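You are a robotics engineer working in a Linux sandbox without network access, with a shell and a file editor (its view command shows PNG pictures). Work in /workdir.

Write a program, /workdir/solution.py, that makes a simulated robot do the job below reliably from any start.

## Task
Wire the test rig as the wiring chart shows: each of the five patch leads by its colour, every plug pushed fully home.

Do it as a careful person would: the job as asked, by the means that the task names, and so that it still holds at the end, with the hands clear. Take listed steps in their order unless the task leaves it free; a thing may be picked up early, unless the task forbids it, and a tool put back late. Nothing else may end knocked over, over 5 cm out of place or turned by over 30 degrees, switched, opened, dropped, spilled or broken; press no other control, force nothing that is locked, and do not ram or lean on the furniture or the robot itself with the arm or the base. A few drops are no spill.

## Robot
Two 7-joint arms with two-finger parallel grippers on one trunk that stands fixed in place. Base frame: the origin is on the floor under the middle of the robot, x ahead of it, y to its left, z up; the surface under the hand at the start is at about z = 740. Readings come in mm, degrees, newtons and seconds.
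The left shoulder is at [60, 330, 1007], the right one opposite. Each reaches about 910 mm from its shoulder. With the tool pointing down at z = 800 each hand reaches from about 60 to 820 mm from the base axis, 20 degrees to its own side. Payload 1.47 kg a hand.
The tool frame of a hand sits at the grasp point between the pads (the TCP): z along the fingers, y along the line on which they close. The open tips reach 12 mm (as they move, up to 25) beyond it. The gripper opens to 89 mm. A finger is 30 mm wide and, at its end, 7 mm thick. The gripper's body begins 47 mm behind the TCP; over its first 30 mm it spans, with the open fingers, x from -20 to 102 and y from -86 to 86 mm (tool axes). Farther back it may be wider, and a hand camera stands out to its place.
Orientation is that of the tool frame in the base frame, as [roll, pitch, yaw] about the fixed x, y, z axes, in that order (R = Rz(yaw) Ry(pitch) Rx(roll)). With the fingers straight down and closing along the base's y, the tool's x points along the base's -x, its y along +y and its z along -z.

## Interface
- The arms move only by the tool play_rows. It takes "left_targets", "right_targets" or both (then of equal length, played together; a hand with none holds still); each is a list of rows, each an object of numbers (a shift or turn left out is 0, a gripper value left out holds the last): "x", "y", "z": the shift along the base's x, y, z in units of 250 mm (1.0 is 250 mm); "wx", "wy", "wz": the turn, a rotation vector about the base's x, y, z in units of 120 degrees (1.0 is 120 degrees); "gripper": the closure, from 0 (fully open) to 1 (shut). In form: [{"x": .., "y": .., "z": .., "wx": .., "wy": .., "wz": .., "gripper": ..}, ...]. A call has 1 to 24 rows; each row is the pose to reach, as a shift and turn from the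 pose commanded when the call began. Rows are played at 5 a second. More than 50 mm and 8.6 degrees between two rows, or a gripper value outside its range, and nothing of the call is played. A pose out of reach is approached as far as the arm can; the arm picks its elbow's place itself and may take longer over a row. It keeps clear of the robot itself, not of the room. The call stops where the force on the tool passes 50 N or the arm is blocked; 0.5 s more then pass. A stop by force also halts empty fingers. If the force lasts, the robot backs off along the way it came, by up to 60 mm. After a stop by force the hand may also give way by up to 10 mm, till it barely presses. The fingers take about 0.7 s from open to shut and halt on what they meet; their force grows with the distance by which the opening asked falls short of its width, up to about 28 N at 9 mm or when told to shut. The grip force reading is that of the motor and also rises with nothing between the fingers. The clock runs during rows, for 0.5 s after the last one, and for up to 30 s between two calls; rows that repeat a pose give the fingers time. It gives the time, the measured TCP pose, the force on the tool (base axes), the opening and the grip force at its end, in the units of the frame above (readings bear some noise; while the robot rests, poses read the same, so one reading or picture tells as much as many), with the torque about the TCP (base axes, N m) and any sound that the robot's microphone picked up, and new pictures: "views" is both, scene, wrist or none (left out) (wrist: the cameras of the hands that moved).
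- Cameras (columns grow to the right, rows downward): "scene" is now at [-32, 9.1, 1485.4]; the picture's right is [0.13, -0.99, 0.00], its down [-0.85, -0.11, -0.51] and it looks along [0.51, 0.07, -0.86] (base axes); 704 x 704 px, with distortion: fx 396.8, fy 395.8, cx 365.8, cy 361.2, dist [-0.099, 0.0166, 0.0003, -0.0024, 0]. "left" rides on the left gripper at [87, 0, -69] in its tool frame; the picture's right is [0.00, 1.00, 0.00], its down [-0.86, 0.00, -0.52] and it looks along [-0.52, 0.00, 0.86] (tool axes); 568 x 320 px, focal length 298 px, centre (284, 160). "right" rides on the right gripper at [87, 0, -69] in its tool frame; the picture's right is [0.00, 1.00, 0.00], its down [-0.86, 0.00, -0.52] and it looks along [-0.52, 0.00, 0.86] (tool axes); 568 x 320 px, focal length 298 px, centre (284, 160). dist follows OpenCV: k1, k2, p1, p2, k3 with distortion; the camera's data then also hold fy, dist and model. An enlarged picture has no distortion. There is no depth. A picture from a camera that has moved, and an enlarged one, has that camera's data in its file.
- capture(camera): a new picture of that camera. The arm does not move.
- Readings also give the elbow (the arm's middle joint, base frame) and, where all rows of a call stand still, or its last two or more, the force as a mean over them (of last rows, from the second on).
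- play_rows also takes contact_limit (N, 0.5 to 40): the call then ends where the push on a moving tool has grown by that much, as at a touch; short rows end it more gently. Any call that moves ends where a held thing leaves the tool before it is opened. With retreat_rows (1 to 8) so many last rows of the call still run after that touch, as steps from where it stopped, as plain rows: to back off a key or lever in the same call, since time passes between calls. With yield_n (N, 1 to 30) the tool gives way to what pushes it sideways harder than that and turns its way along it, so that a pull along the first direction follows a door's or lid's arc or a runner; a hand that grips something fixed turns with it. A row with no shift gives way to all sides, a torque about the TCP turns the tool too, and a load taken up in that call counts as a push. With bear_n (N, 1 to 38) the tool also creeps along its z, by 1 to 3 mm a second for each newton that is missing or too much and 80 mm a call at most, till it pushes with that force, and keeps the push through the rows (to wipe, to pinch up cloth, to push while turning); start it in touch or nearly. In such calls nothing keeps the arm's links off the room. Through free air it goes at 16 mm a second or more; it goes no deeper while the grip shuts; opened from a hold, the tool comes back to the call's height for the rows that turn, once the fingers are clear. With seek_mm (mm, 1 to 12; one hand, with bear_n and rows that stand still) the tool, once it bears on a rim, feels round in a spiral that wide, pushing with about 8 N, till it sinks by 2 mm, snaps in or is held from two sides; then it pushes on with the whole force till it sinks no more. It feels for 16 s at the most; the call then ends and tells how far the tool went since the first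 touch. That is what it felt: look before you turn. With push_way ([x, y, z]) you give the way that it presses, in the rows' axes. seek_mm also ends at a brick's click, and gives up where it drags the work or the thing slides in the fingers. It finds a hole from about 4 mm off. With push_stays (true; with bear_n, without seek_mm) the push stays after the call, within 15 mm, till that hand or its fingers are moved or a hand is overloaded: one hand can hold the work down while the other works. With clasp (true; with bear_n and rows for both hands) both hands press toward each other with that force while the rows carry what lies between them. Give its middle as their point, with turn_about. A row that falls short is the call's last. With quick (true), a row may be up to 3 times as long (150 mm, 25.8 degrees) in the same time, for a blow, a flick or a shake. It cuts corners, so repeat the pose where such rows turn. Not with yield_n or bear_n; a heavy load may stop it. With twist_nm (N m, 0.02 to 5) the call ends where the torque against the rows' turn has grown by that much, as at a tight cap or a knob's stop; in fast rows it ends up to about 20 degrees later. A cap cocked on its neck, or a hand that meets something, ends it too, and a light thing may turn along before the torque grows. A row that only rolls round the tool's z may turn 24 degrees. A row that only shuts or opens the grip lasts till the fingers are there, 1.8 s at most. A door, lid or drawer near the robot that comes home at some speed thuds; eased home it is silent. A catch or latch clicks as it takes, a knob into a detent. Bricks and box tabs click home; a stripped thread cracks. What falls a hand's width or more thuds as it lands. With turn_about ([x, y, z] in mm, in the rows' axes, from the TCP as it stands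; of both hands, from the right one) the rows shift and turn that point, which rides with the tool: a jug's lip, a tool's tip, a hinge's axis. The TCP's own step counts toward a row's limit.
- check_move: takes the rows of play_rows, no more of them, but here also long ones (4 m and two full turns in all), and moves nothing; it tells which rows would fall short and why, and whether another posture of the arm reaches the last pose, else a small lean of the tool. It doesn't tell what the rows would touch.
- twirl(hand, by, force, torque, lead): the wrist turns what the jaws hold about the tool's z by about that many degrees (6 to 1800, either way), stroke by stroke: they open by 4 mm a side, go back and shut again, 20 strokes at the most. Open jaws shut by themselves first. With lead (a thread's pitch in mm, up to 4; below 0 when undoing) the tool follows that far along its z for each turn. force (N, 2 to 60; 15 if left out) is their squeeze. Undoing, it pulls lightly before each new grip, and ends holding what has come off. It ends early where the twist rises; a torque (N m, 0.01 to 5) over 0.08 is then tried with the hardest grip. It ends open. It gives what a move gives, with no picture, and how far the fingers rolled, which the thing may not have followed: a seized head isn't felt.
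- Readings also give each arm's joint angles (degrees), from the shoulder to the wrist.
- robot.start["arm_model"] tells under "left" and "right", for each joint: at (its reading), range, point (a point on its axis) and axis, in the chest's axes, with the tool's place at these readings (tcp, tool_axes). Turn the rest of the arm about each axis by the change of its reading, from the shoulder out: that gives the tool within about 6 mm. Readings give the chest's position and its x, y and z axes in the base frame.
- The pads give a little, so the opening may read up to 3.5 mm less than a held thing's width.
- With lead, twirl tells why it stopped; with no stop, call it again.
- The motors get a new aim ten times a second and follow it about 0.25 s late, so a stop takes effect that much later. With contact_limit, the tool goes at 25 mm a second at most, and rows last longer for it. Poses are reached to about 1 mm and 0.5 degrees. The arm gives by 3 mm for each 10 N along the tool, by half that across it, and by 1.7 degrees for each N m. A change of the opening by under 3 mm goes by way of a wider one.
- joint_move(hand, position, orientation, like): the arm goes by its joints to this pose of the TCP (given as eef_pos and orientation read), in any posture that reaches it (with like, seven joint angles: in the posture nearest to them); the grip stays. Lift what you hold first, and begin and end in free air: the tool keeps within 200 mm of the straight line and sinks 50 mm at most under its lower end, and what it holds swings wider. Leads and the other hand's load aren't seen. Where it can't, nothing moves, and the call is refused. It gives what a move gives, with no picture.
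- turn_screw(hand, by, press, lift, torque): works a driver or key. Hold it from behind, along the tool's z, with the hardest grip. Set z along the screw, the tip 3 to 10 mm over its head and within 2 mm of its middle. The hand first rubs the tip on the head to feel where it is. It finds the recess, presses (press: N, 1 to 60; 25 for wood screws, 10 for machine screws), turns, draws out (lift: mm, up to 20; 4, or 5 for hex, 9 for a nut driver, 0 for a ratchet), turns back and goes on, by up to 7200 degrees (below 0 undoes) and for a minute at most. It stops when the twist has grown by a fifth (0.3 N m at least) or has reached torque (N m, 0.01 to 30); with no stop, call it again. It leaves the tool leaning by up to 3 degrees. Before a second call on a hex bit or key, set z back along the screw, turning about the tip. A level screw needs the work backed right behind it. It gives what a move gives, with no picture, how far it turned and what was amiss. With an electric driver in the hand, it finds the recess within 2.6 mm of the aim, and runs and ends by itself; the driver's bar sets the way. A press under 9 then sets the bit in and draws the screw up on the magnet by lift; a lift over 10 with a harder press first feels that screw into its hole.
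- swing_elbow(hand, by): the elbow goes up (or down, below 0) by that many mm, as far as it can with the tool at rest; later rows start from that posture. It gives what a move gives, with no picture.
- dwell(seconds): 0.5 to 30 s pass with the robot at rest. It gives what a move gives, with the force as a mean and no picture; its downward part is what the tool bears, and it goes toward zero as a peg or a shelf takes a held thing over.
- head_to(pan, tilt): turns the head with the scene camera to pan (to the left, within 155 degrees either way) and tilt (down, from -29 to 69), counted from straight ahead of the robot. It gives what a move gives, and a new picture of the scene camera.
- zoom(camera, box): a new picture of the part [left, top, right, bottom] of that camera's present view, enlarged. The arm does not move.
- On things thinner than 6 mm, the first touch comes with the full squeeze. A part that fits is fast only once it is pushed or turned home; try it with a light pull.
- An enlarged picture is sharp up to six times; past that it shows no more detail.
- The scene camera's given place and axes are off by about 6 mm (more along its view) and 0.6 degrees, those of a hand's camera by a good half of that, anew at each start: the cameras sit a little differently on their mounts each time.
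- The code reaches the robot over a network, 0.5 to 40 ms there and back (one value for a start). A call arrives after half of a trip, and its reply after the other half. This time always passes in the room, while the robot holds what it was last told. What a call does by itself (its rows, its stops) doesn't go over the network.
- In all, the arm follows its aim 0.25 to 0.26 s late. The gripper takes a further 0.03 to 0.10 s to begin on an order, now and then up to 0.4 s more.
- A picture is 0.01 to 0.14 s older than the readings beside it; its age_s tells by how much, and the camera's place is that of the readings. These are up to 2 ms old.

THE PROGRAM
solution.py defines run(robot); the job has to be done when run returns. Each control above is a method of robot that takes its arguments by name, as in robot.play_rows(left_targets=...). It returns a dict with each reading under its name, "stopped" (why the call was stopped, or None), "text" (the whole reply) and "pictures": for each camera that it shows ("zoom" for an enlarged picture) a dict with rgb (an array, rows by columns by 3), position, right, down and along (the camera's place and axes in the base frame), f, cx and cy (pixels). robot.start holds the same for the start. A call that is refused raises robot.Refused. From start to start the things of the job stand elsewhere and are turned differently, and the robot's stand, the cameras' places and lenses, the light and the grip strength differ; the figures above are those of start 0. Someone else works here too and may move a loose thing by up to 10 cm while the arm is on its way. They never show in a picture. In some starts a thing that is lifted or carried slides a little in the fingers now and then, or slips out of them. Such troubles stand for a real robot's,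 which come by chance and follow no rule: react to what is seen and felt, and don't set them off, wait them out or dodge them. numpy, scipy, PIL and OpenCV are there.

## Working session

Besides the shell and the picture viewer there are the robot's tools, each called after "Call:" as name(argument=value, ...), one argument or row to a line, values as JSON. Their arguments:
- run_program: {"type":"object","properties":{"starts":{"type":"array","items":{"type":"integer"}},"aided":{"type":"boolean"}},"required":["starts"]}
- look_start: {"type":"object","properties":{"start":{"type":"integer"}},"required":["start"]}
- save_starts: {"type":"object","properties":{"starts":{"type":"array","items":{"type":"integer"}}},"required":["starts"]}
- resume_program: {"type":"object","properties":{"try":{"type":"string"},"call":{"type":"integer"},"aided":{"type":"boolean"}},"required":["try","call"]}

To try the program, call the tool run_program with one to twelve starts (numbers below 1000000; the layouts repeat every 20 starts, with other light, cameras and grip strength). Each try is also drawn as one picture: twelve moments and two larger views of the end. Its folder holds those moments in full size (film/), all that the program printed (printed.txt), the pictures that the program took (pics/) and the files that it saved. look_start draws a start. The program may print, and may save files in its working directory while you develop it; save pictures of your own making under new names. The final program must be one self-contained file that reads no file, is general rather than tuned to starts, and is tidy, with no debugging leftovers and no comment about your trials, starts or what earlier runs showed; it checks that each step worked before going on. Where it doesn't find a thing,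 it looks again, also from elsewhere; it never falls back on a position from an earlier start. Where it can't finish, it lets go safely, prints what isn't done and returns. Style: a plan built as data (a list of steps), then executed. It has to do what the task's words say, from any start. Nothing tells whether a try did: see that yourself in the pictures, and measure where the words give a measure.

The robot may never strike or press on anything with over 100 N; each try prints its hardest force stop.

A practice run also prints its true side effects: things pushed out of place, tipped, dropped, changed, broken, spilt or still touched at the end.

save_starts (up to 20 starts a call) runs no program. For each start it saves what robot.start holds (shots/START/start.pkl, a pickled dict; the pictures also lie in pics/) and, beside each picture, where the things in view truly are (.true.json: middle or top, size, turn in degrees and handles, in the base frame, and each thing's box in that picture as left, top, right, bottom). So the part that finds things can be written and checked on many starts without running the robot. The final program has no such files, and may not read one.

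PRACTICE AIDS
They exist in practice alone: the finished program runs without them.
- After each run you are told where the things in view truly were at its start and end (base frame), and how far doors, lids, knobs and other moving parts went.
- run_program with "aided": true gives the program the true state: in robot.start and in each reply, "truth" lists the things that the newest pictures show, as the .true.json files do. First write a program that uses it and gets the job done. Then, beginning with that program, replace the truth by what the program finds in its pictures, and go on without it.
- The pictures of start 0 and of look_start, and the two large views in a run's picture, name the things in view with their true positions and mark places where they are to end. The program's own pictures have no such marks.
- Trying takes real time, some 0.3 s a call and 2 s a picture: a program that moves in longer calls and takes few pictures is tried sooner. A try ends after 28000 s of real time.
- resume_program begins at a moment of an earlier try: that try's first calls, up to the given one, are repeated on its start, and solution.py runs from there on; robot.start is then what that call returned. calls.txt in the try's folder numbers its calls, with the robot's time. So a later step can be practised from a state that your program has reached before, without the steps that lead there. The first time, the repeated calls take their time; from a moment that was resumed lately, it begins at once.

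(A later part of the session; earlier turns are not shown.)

Call:
run_program(
  starts=[153,168,179,180,181,182,183,184],
  aided=true,
)

```text
start 153: the program ran to its end; ended at 571 s after 414 calls; force stops 0; side effects: none; picture: runs/038_start153/film.png
truly, at the start (base frame, mm): red patch lead middle [466.0, 482.0, 748.0]; red banana plug middle [359.0, 488.0, 751.0], turned -82.0 degrees; red banana plug middle [364.0, 448.0, 751.0], turned -82.0 degrees; black patch lead middle [476.0, 407.0, 748.0]; black banana plug middle [369.0, 412.0, 751.0], turned -82.0 degrees; black banana plug middle [375.0, 373.0, 751.0], turned -82.0 degrees; green patch lead middle [487.0, 332.0, 748.0]; green banana plug middle [380.0, 337.0, 751.0], turned -82.0 degrees; green banana plug middle [385.0, 298.0, 751.0], turned -82.0 degrees; yellow patch lead middle [485.0, -238.0, 748.0]; yellow banana plug middle [380.0, -216.0, 751.0], turned -91.0 degrees; yellow banana plug middle [380.0, -256.0, 751.0], turned -91.0 degrees; blue patch lead middle [484.0, -314.0, 748.0]; blue banana plug middle [379.0, -292.0, 751.0], turned -91.0 degrees; blue banana plug middle [379.0, -332.0, 751.0], turned -91.0 degrees; test rig middle [459.0, 40.0, 783.0], turned -91.0 degrees
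truly, at the end (base frame, mm): red patch lead middle [481.0, 142.0, 911.0]; red banana plug middle [482.0, 87.0, 807.0], turned 90.0 degrees; red banana plug middle [450.0, 212.0, 827.0], turned -92.0 degrees; black patch lead middle [495.0, 131.0, 875.0]; black banana plug middle [447.0, 88.0, 807.0], turned -165.0 degrees; black banana plug middle [449.0, 164.0, 827.0], turned -91.0 degrees; green patch lead middle [453.0, 123.0, 895.0]; green banana plug middle [413.0, 188.0, 827.0], turned -90.0 degrees; green banana plug middle [412.0, 52.0, 807.0], turned -1.0 degrees; yellow patch lead middle [497.0, -70.0, 896.0]; yellow banana plug middle [481.0, -5.0, 807.0], turned -95.0 degrees; yellow banana plug middle [447.0, -124.0, 807.0], turned -91.0 degrees; blue patch lead middle [459.0, -51.0, 891.0]; blue banana plug middle [429.0, -4.0, 807.0], turned 179.0 degrees; blue banana plug middle [410.0, -72.0, 807.0], turned -91.0 degrees; white banana plug middle [378.0, -368.0, 751.0], turned -91.0 degrees
connect yellow BRIDGE OUT A: the yellow plug was not felt to go home in BRIDGE OUT A
All five leads are connected.
calls 368 pictures 80 cpu 86

start 168: the program ran to its end; ended at 676 s after 480 calls; force stops 0; side effects: none; picture: runs/038_start168/film.png
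truly, at the start (base frame, mm): red patch lead middle [462.0, 461.0, 748.0]; red banana plug middle [357.0, 481.0, 751.0], turned -90.0 degrees; red banana plug middle [357.0, 441.0, 751.0], turned -90.0 degrees; black patch lead middle [462.0, 385.0, 748.0]; black banana plug middle [357.0, 405.0, 751.0], turned -90.0 degrees; black banana plug middle [357.0, 365.0, 751.0], turned -90.0 degrees; green patch lead middle [462.0, 309.0, 748.0]; green banana plug middle [357.0, 329.0, 751.0], turned -90.0 degrees; green banana plug middle [357.0, 289.0, 751.0], turned -90.0 degrees; yellow patch lead middle [461.0, -252.0, 748.0]; yellow banana plug middle [362.0, -212.0, 751.0], turned -101.0 degrees; yellow banana plug middle [355.0, -252.0, 751.0], turned -101.0 degrees; blue patch lead middle [447.0, -327.0, 748.0]; blue banana plug middle [348.0, -287.0, 751.0], turned -101.0 degrees; blue banana plug middle [340.0, -326.0, 751.0], turned -101.0 degrees; test rig middle [458.0, 45.0, 783.0], turned -89.0 degrees
truly, at the end (base frame, mm): red patch lead middle [492.0, 156.0, 903.0]; red banana plug middle [480.0, 93.0, 807.0], turned 92.0 degrees; red banana plug middle [444.0, 217.0, 827.0], turned -89.0 degrees; black patch lead middle [488.0, 140.0, 876.0]; black banana plug middle [445.0, 92.0, 807.0], turned 91.0 degrees; black banana plug middle [445.0, 169.0, 827.0], turned -89.0 degrees; green patch lead middle [451.0, 127.0, 891.0]; green banana plug middle [409.0, 192.0, 827.0], turned -89.0 degrees; green banana plug middle [410.0, 56.0, 807.0], turned 1.0 degrees; yellow patch lead middle [500.0, -66.0, 894.0]; yellow banana plug middle [481.0, 1.0, 807.0], turned -90.0 degrees; yellow banana plug middle [450.0, -119.0, 807.0], turned -89.0 degrees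; blue patch lead middle [459.0, -46.0, 892.0]; blue banana plug middle [429.0, 0.0, 807.0], turned -179.0 degrees; blue banana plug middle [412.0, -68.0, 807.0], turned -90.0 degrees; second lead tray middle [416.0, -321.0, 744.0], turned -101.0 degrees
connect red BRIDGE DC +: the red plug has to be laid down afresh
connect black BRIDGE DC -: the black plug has to be laid down afresh
connect blue LOAD COM: the plug left the fingers
All five leads are connected.
calls 425 pictures 93 cpu 111

start 179: the program ran to its end; ended at 527 s after 365 calls; force stops 0; side effects: none; picture: runs/038_start179/film.png
truly, at the start (base frame, mm): red patch lead middle [412.0, 427.0, 748.0]; red banana plug middle [306.0, 443.0, 751.0], turned -88.0 degrees; red banana plug middle [307.0, 403.0, 751.0], turned -88.0 degrees; black patch lead middle [414.0, 350.0, 748.0]; black banana plug middle [309.0, 367.0, 751.0], turned -88.0 degrees; black banana plug middle [310.0, 327.0, 751.0], turned -88.0 degrees; green patch lead middle [416.0, 274.0, 748.0]; green banana plug middle [311.0, 291.0, 751.0], turned -88.0 degrees; green banana plug middle [312.0, 251.0, 751.0], turned -88.0 degrees; yellow patch lead middle [423.0, -302.0, 748.0]; yellow banana plug middle [323.0, -266.0, 751.0], turned -99.0 degrees; yellow banana plug middle [317.0, -305.0, 751.0], turned -99.0 degrees; blue patch lead middle [411.0, -377.0, 748.0]; blue banana plug middle [311.0, -341.0, 751.0], turned -99.0 degrees; blue banana plug middle [305.0, -380.0, 751.0], turned -99.0 degrees; test rig middle [411.0, -15.0, 783.0], turned -91.0 degrees
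truly, at the end (base frame, mm): red patch lead middle [428.0, 86.0, 913.0]; red banana plug middle [434.0, 33.0, 807.0], turned 93.0 degrees; red banana plug middle [401.0, 157.0, 827.0], turned -91.0 degrees; black patch lead middle [446.0, 74.0, 885.0]; black banana plug middle [399.0, 33.0, 807.0], turned 180.0 degrees; black banana plug middle [400.0, 109.0, 827.0], turned -91.0 degrees; green patch lead middle [405.0, 71.0, 891.0]; green banana plug middle [364.0, 133.0, 827.0], turned -76.0 degrees; green banana plug middle [363.0, -2.0, 807.0], turned 0.0 degrees; yellow patch lead middle [451.0, -128.0, 893.0]; yellow banana plug middle [433.0, -59.0, 807.0], turned -91.0 degrees; yellow banana plug middle [399.0, -179.0, 807.0], turned -106.0 degrees; blue patch lead middle [410.0, -109.0, 890.0]; blue banana plug middle [381.0, -59.0, 807.0], turned 179.0 degrees; blue banana plug middle [362.0, -126.0, 807.0], turned -106.0 degrees; white banana plug middle [299.0, -416.0, 751.0], turned -99.0 degrees
All five leads are connected.
calls 320 pictures 75 cpu 91

start 180: the program ran to its end; ended at 547 s after 384 calls; force stops 0; side effects: none; picture: runs/038_start180/film.png
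truly, at the start (base frame, mm): red patch lead middle [458.0, 471.0, 748.0]; red banana plug middle [352.0, 485.0, 751.0], turned -87.0 degrees; red banana plug middle [354.0, 445.0, 751.0], turned -87.0 degrees; black patch lead middle [462.0, 395.0, 748.0]; black banana plug middle [356.0, 409.0, 751.0], turned -87.0 degrees; black banana plug middle [358.0, 369.0, 751.0], turned -87.0 degrees; green patch lead middle [466.0, 319.0, 748.0]; green banana plug middle [360.0, 333.0, 751.0], turned -87.0 degrees; green banana plug middle [362.0, 293.0, 751.0], turned -87.0 degrees; yellow patch lead middle [425.0, -240.0, 748.0]; yellow banana plug middle [321.0, -213.0, 751.0], turned -94.0 degrees; yellow banana plug middle [319.0, -253.0, 751.0], turned -94.0 degrees; blue patch lead middle [420.0, -316.0, 748.0]; blue banana plug middle [316.0, -289.0, 751.0], turned -94.0 degrees; blue banana plug middle [314.0, -329.0, 751.0], turned -94.0 degrees; test rig middle [470.0, 40.0, 783.0], turned -90.0 degrees
truly, at the end (base frame, mm): red patch lead middle [488.0, 142.0, 912.0]; red banana plug middle [492.0, 88.0, 807.0], turned 92.0 degrees; red banana plug middle [458.0, 212.0, 827.0], turned -91.0 degrees; black patch lead middle [503.0, 130.0, 881.0]; black banana plug middle [457.0, 88.0, 807.0], turned 90.0 degrees; black banana plug middle [458.0, 164.0, 827.0], turned -75.0 degrees; green patch lead middle [465.0, 127.0, 884.0]; green banana plug middle [422.0, 188.0, 827.0], turned -75.0 degrees; green banana plug middle [422.0, 52.0, 807.0], turned 1.0 degrees; yellow patch lead middle [510.0, -70.0, 894.0]; yellow banana plug middle [492.0, -4.0, 807.0], turned -91.0 degrees; yellow banana plug middle [460.0, -124.0, 807.0], turned -90.0 degrees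; blue patch lead middle [471.0, -50.0, 891.0]; blue banana plug middle [440.0, -4.0, 807.0], turned 180.0 degrees; blue banana plug middle [422.0, -72.0, 807.0], turned -91.0 degrees; second lead tray middle [388.0, -314.0, 744.0], turned -94.0 degrees
All five leads are connected.
calls 339 pictures 77 cpu 89

start 181: the program ran to its end; ended at 545 s after 389 calls; force stops 0; side effects: none; picture: runs/038_start181/film.png
truly, at the start (base frame, mm): red patch lead middle [407.0, 428.0, 748.0]; red banana plug middle [301.0, 442.0, 751.0], turned -86.0 degrees; red banana plug middle [303.0, 402.0, 751.0], turned -87.0 degrees; black patch lead middle [411.0, 352.0, 748.0]; black banana plug middle [305.0, 366.0, 751.0], turned -86.0 degrees; black banana plug middle [308.0, 326.0, 751.0], turned -87.0 degrees; green patch lead middle [416.0, 276.0, 748.0]; green banana plug middle [310.0, 290.0, 751.0], turned -86.0 degrees; green banana plug middle [312.0, 250.0, 751.0], turned -87.0 degrees; yellow patch lead middle [434.0, -299.0, 748.0]; yellow banana plug middle [334.0, -264.0, 751.0], turned -98.0 degrees; yellow banana plug middle [328.0, -303.0, 751.0], turned -99.0 degrees; blue patch lead middle [423.0, -374.0, 748.0]; blue banana plug middle [322.0, -339.0, 751.0], turned -98.0 degrees; blue banana plug middle [317.0, -378.0, 751.0], turned -99.0 degrees; test rig middle [420.0, -10.0, 783.0], turned -90.0 degrees
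truly, at the end (base frame, mm): red patch lead middle [444.0, 94.0, 911.0]; red banana plug middle [442.0, 38.0, 807.0], turned 91.0 degrees; red banana plug middle [408.0, 162.0, 827.0], turned -90.0 degrees; black patch lead middle [453.0, 77.0, 887.0]; black banana plug middle [407.0, 38.0, 807.0], turned -179.0 degrees; black banana plug middle [408.0, 114.0, 827.0], turned -90.0 degrees; green patch lead middle [411.0, 72.0, 897.0]; green banana plug middle [372.0, 138.0, 827.0], turned -90.0 degrees; green banana plug middle [372.0, 2.0, 807.0], turned 0.0 degrees; yellow patch lead middle [466.0, -127.0, 884.0]; yellow banana plug middle [442.0, -54.0, 807.0], turned -180.0 degrees; yellow banana plug middle [410.0, -174.0, 807.0], turned -90.0 degrees; blue patch lead middle [423.0, -104.0, 886.0]; blue banana plug middle [390.0, -54.0, 807.0], turned 180.0 degrees; blue banana plug middle [372.0, -122.0, 807.0], turned -105.0 degrees; white banana plug middle [311.0, -414.0, 751.0], turned -98.0 degrees
All five leads are connected.
calls 344 pictures 77 cpu 92

start 182: the program ran to its end; ended at 673 s after 450 calls; force stops 0; side effects: none; picture: runs/038_start182/film.png
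truly, at the start (base frame, mm): red patch lead middle [401.0, 524.0, 748.0]; red banana plug middle [295.0, 538.0, 751.0], turned -87.0 degrees; black patch lead middle [405.0, 448.0, 748.0]; black banana plug middle [299.0, 462.0, 751.0], turned -87.0 degrees; black banana plug middle [301.0, 422.0, 751.0], turned -87.0 degrees; green patch lead middle [409.0, 372.0, 748.0]; green banana plug middle [303.0, 386.0, 751.0], turned -87.0 degrees; green banana plug middle [305.0, 347.0, 751.0], turned -87.0 degrees; yellow patch lead middle [430.0, -197.0, 748.0]; yellow banana plug middle [327.0, -169.0, 751.0], turned -94.0 degrees; yellow banana plug middle [324.0, -209.0, 751.0], turned -95.0 degrees; blue patch lead middle [424.0, -273.0, 748.0]; blue banana plug middle [321.0, -245.0, 751.0], turned -94.0 degrees; blue banana plug middle [318.0, -285.0, 751.0], turned -95.0 degrees; test rig middle [414.0, 94.0, 783.0], turned -89.0 degrees; wiring chart middle [639.0, 110.0, 873.0], turned -93.0 degrees
truly, at the end (base frame, mm): red patch lead middle [448.0, 210.0, 898.0]; red banana plug middle [435.0, 142.0, 807.0], turned 107.0 degrees; red banana plug middle [399.0, 266.0, 827.0], turned -59.0 degrees; black patch lead middle [443.0, 191.0, 870.0]; black banana plug middle [400.0, 142.0, 807.0], turned 106.0 degrees; black banana plug middle [400.0, 218.0, 827.0], turned -59.0 degrees; green patch lead middle [405.0, 185.0, 885.0]; green banana plug middle [363.0, 241.0, 827.0], turned -43.0 degrees; green banana plug middle [365.0, 105.0, 807.0], turned 17.0 degrees; yellow patch lead middle [457.0, -16.0, 892.0]; yellow banana plug middle [437.0, 50.0, 807.0], turned -89.0 degrees; yellow banana plug middle [406.0, -70.0, 807.0], turned -88.0 degrees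; blue patch lead middle [416.0, 4.0, 892.0]; blue banana plug middle [385.0, 50.0, 807.0], turned -179.0 degrees; blue banana plug middle [368.0, -19.0, 807.0], turned -89.0 degrees; white banana plug middle [315.0, -321.0, 751.0], turned -94.0 degrees
connect black BRIDGE DC -: the plug left the fingers
connect black BRIDGE DC -: the black plug is no longer in its place
All five leads are connected.
calls 396 pictures 89 cpu 128

start 183: the program ran to its end; ended at 537 s after 392 calls; force stops 0; side effects: none; picture: runs/038_start183/film.png
truly, at the start (base frame, mm): red patch lead middle [468.0, 414.0, 748.0]; red banana plug middle [363.0, 433.0, 751.0], turned -90.0 degrees; red banana plug middle [363.0, 393.0, 751.0], turned -90.0 degrees; black patch lead middle [468.0, 337.0, 748.0]; black banana plug middle [363.0, 357.0, 751.0], turned -90.0 degrees; black banana plug middle [363.0, 317.0, 751.0], turned -90.0 degrees; green patch lead middle [469.0, 261.0, 748.0]; green banana plug middle [364.0, 281.0, 751.0], turned -90.0 degrees; green banana plug middle [364.0, 241.0, 751.0], turned -90.0 degrees; yellow patch lead middle [484.0, -291.0, 748.0]; yellow banana plug middle [381.0, -262.0, 751.0], turned -95.0 degrees; yellow banana plug middle [377.0, -302.0, 751.0], turned -95.0 degrees; blue patch lead middle [477.0, -367.0, 748.0]; blue banana plug middle [374.0, -338.0, 751.0], turned -95.0 degrees; blue banana plug middle [371.0, -377.0, 751.0], turned -95.0 degrees; first lead tray middle [436.0, 337.0, 744.0], turned -90.0 degrees
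truly, at the end (base frame, mm): red patch lead middle [490.0, 93.0, 911.0]; red banana plug middle [492.0, 38.0, 807.0], turned 91.0 degrees; red banana plug middle [458.0, 162.0, 827.0], turned -91.0 degrees; black patch lead middle [503.0, 76.0, 889.0]; black banana plug middle [457.0, 38.0, 807.0], turned -179.0 degrees; black banana plug middle [458.0, 114.0, 827.0], turned -91.0 degrees; green patch lead middle [463.0, 73.0, 893.0]; green banana plug middle [422.0, 138.0, 827.0], turned -90.0 degrees; green banana plug middle [422.0, 2.0, 807.0], turned 0.0 degrees; yellow patch lead middle [510.0, -120.0, 894.0]; yellow banana plug middle [492.0, -54.0, 807.0], turned -91.0 degrees; yellow banana plug middle [460.0, -174.0, 807.0], turned -90.0 degrees; blue patch lead middle [472.0, -101.0, 890.0]; blue banana plug middle [440.0, -54.0, 807.0], turned 180.0 degrees; blue banana plug middle [422.0, -122.0, 807.0], turned -91.0 degrees; white banana plug middle [368.0, -413.0, 751.0], turned -95.0 degrees
All five leads are connected.
calls 347 pictures 77 cpu 84

start 184: the program ran to its end; ended at 585 s after 397 calls; force stops 0; side effects: none; picture: runs/038_start184/film.png
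truly, at the start (base frame, mm): red patch lead middle [483.0, 464.0, 748.0]; red banana plug middle [379.0, 487.0, 751.0], turned -92.0 degrees; red banana plug middle [378.0, 447.0, 751.0], turned -92.0 degrees; black patch lead middle [481.0, 388.0, 748.0]; black banana plug middle [377.0, 411.0, 751.0], turned -92.0 degrees; black banana plug middle [375.0, 371.0, 751.0], turned -92.0 degrees; green patch lead middle [479.0, 312.0, 748.0]; green banana plug middle [374.0, 335.0, 751.0], turned -92.0 degrees; green banana plug middle [373.0, 295.0, 751.0], turned -92.0 degrees; yellow patch lead middle [475.0, -245.0, 748.0]; yellow banana plug middle [372.0, -217.0, 751.0], turned -94.0 degrees; yellow banana plug middle [370.0, -257.0, 751.0], turned -94.0 degrees; blue patch lead middle [470.0, -320.0, 748.0]; blue banana plug middle [367.0, -293.0, 751.0], turned -94.0 degrees; blue banana plug middle [364.0, -332.0, 751.0], turned -94.0 degrees; first lead tray middle [449.0, 389.0, 744.0], turned -92.0 degrees
truly, at the end (base frame, mm): red patch lead middle [486.0, 140.0, 913.0]; red banana plug middle [492.0, 88.0, 807.0], turned 93.0 degrees; red banana plug middle [458.0, 212.0, 827.0], turned -91.0 degrees; black patch lead middle [501.0, 133.0, 876.0]; black banana plug middle [457.0, 88.0, 807.0], turned 90.0 degrees; black banana plug middle [458.0, 164.0, 827.0], turned -89.0 degrees; green patch lead middle [464.0, 124.0, 890.0]; green banana plug middle [422.0, 188.0, 827.0], turned -90.0 degrees; green banana plug middle [422.0, 52.0, 807.0], turned 1.0 degrees; yellow patch lead middle [520.0, -78.0, 873.0]; yellow banana plug middle [492.0, -4.0, 807.0], turned 180.0 degrees; yellow banana plug middle [460.0, -124.0, 807.0], turned -90.0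 degrees; blue patch lead middle [473.0, -51.0, 888.0]; blue banana plug middle [440.0, -4.0, 807.0], turned 179.0 degrees; blue banana plug middle [422.0, -72.0, 807.0], turned -90.0 degrees; white banana plug middle [361.0, -368.0, 751.0], turned -94.0 degrees
connect black BRIDGE DC -: the black plug has to be laid down afresh
All five leads are connected.
calls 349 pictures 81 cpu 101
```

```bash
cd /workdir; for c in yellow red black blue green; do echo $c; for d in runs/038_*; do grep "trace $c" $d/dev.txt | cut -d' ' -f5- | tr '\n' ' '; echo; done; done
```

```text
yellow
laid ([-154, -15, 21], 39) [[-100, -37, 169]] hover ([-122, -36, 17], 53) [[-6, -99, 99]] home ([-124, -39, 17], 52) [[-6, -95, 88]] 
laid ([-150, -23, 23], 37) [[-102, -42, 173]] hover ([-113, -50, 19], 49) [[-1, -111, 104]] home ([-118, -61, 19], 49) [[0, -103, 91]] 
laid ([-152, -19, 22], 37) [[-103, -37, 173]] hover ([-114, -45, 19], 48) [[-1, -104, 104]] home ([-115, -45, 19], 47) [[0, -101, 90]] 
laid ([-152, -20, 23], 37) [[-102, -41, 173]] hover ([-114, -50, 19], 49) [[-1, -106, 105]] home ([-117, -58, 20], 48) [[0, -101, 92]] 
laid ([-142, -29, 22], 39) [[-97, -38, 173]] hover ([-123, -48, 17], 53) [[-5, -105, 100]] home ([-124, -51, 17], 52) [[-5, -101, 87]] 
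laid ([-137, -30, 21], 39) [[-94, -41, 173]] hover ([-124, -36, 17], 53) [[-7, -99, 101]] home ([-124, -37, 17], 52) [[-5, -96, 86]] 
laid ([-142, -30, 22], 36) [[-96, -42, 173]] hover ([-120, -50, 17], 51) [[-4, -104, 102]] home ([-121, -53, 18], 50) [[-3, -100, 88]] 
laid ([-225, -37, 17], 47) [[-138, -41, 160]] hover ([-136, -56, 13], 65) [[-11, -107, 91]] home ([-138, -58, 13], 64) [[-10, -109, 84]] 
red
laid ([-125, 27, 21], 40) [[-97, 21, 175]] hover ([-119, 51, 15], 57) [[-10, 110, 115]] home ([-117, 59, 17], 53) [[-3, 110, 97]] 
laid ([-139, 42, 23], 36) [[-109, 18, 177]] hover ([-113, 67, 13], 66) [[-3, 109, 112]] home ([-109, 68, 11], 79) [[6, 109, 87]] 
laid ([-146, 33, 22], 36) [[-108, 21, 175]] hover ([-96, 79, 16], 55) [[5, 110, 120]] home ([-99, 78, 18], 65) [[10, 111, 98]] 
laid ([-141, 44, 23], 36) [[-111, 20, 177]] hover ([-101, 74, 16], 58) [[3, 110, 118]] home ([-102, 75, 13], 66) [[9, 112, 94]] 
laid ([-132, 4, 22], 37) [[-103, 15, 177]] hover ([-104, 59, 19], 46) [[-1, 115, 119]] home ([-108, 64, 19], 47) [[2, 111, 100]] 
laid ([-165, 75, 20], 43) [[-120, 34, 167]] hover ([-139, 77, 11], 66) [[-18, 115, 106]] home ([-133, 73, 8], 79) [[-9, 114, 83]] 
laid ([-139, 44, 22], 37) [[-110, 20, 176]] hover ([-126, 60, 11], 66) [[-12, 110, 109]] home ([-121, 66, 8], 78) [[-2, 110, 83]] 
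laid ([-145, 32, 24], 35) [[-112, 18, 178]] hover ([-95, 78, 17], 54) [[6, 110, 122]] home ([-98, 76, 20], 66) [[13, 110, 98]] 
black
laid ([-174, 44, 19], 47) [[-121, 10, 166]] hover ([-155, 59, 12], 65) [[-23, 92, 98]] home ([-135, 64, 9], 82) [[-4, 93, 72]] 
laid ([-169, 47, 20], 48) [[-120, 7, 166]] hover ([-109, 75, 12], 76) [[7, 93, 100]] home ([-107, 74, 10], 79) [[12, 93, 78]] 
laid ([-139, 25, 22], 38) [[-103, 1, 173]] hover ([-112, 52, 18], 51) [[1, 96, 109]] home ([-113, 53, 18], 51) [[1, 97, 98]] 
laid ([-148, 19, 22], 40) [[-112, -3, 175]] hover ([-118, 55, 18], 53) [[-4, 100, 110]] home ([-118, 56, 18], 53) [[-3, 100, 96]] 
laid ([-143, 30, 22], 38) [[-108, 2, 174]] hover ([-114, 57, 17], 51) [[0, 95, 110]] home ([-116, 63, 18], 50) [[1, 92, 90]] 
laid ([-163, 44, 18], 50) [[-116, 5, 163]] hover ([-141, 66, 11], 75) [[-12, 99, 95]] home ([-135, 68, 9], 83) [[-6, 97, 77]] 
laid ([-149, 22, 21], 40) [[-112, -3, 173]] hover ([-108, 60, 19], 47) [[2, 99, 110]] home ([-108, 61, 19], 47) [[3, 99, 99]] 
laid ([-166, 47, 20], 47) [[-119, 9, 167]] hover ([-116, 69, 11], 79) [[4, 92, 96]] home ([-113, 68, 11], 79) [[9, 92, 76]] 
blue
laid ([-145, 6, 22], 36) [[-98, -3, 173]] hover ([-124, -16, 17], 53) [[-19, -68, 102]] home ([-124, -16, 17], 53) [[-18, -70, 88]] 
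laid ([-147, 1, 23], 39) [[-97, -6, 172]] hover ([-127, -22, 17], 55) [[-20, -72, 101]] home ([-125, -25, 18], 53) [[-19, -72, 89]] 
laid ([-150, 3, 22], 37) [[-100, -4, 172]] hover ([-123, -17, 17], 53) [[-19, -75, 101]] home ([-124, -19, 17], 52) [[-18, -72, 87]] 
laid ([-145, 1, 23], 37) [[-97, -7, 174]] hover ([-125, -19, 18], 53) [[-20, -69, 103]] home ([-125, -19, 18], 53) [[-18, -69, 88]] 
laid ([-150, 1, 22], 36) [[-102, -8, 174]] hover ([-130, -13, 15], 57) [[-25, -77, 98]] home ([-126, -21, 17], 53) [[-19, -74, 85]] 
laid ([-143, 0, 22], 37) [[-95, -10, 172]] hover ([-125, -21, 17], 53) [[-20, -72, 102]] home ([-125, -22, 17], 53) [[-19, -72, 87]] 
laid ([-147, 5, 22], 35) [[-100, -4, 175]] hover ([-124, -17, 17], 53) [[-20, -68, 102]] home ([-124, -17, 17], 53) [[-19, -70, 87]] 
laid ([-151, 2, 23], 36) [[-101, -6, 174]] hover ([-129, -22, 16], 56) [[-23, -72, 102]] home ([-126, -27, 18], 52) [[-18, -73, 88]] 
green
laid ([-145, 44, 19], 45) [[-94, 37, 166]] hover ([-135, 57, 15], 57) [[-21, 101, 108]] home ([-130, 60, 12], 64) [[-21, 98, 97]] 
laid ([-142, 34, 22], 40) [[-96, 40, 174]] hover ([-133, 48, 16], 58) [[-27, 103, 110]] home ([-124, 54, 18], 53) [[-21, 97, 106]] 
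laid ([-143, 31, 22], 38) [[-96, 40, 173]] hover ([-121, 51, 17], 52) [[-20, 103, 116]] home ([-122, 53, 17], 52) [[-22, 97, 109]] 
laid ([-152, 13, 22], 41) [[-101, 36, 171]] hover ([-118, -5, 14], 63) [[-34, 97, 105]] home ([-120, 34, 18], 53) [[-23, 97, 106]] 
laid ([-154, 15, 21], 40) [[-101, 39, 170]] hover ([-117, 43, 17], 52) [[-19, 101, 115]] home ([-119, 47, 17], 51) [[-21, 95, 108]] 
laid ([-144, 27, 22], 38) [[-97, 34, 173]] hover ([-116, 44, 17], 51) [[-19, 113, 114]] home ([-114, 47, 18], 50) [[-18, 109, 106]] 
laid ([-150, 36, 21], 39) [[-98, 37, 171]] hover ([-122, 56, 17], 53) [[-22, 102, 116]] home ([-123, 57, 17], 52) [[-23, 95, 107]] 
laid ([-137, 47, 22], 41) [[-96, 37, 173]] hover ([-120, 51, 18], 52) [[-18, 102, 115]] home ([-120, 52, 18], 51) [[-19, 94, 108]] 
```

```bash
cd /workdir; ls runs | tail -15; wc -l src/*.py; cat dev/build.sh
```

```text
036_start168
036_start173
036_start177
037_start153
037_start168
037_start177
037_start179
038_start153
038_start168
038_start179
038_start180
038_start181
038_start182
038_start183
038_start184
  201 src/a_head.py
  364 src/b_see.py
  207 src/c_move.py
  544 src/d_job.py
 1316 total
#!/bin/bash
# build.sh final | dev [verbose] [experiment file]
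cd /workdir
cat src/a_head.py src/b_see.py src/c_move.py src/d_job.py > solution.py
if [ "$1" != final ]; then echo "VERBOSE = ${2:-0}" >> solution.py; cat dev/wrap.py >> solution.py; [ -n "$3" ] && cat "$3" >> solution.py; fi
python3 -c "import solution"
```

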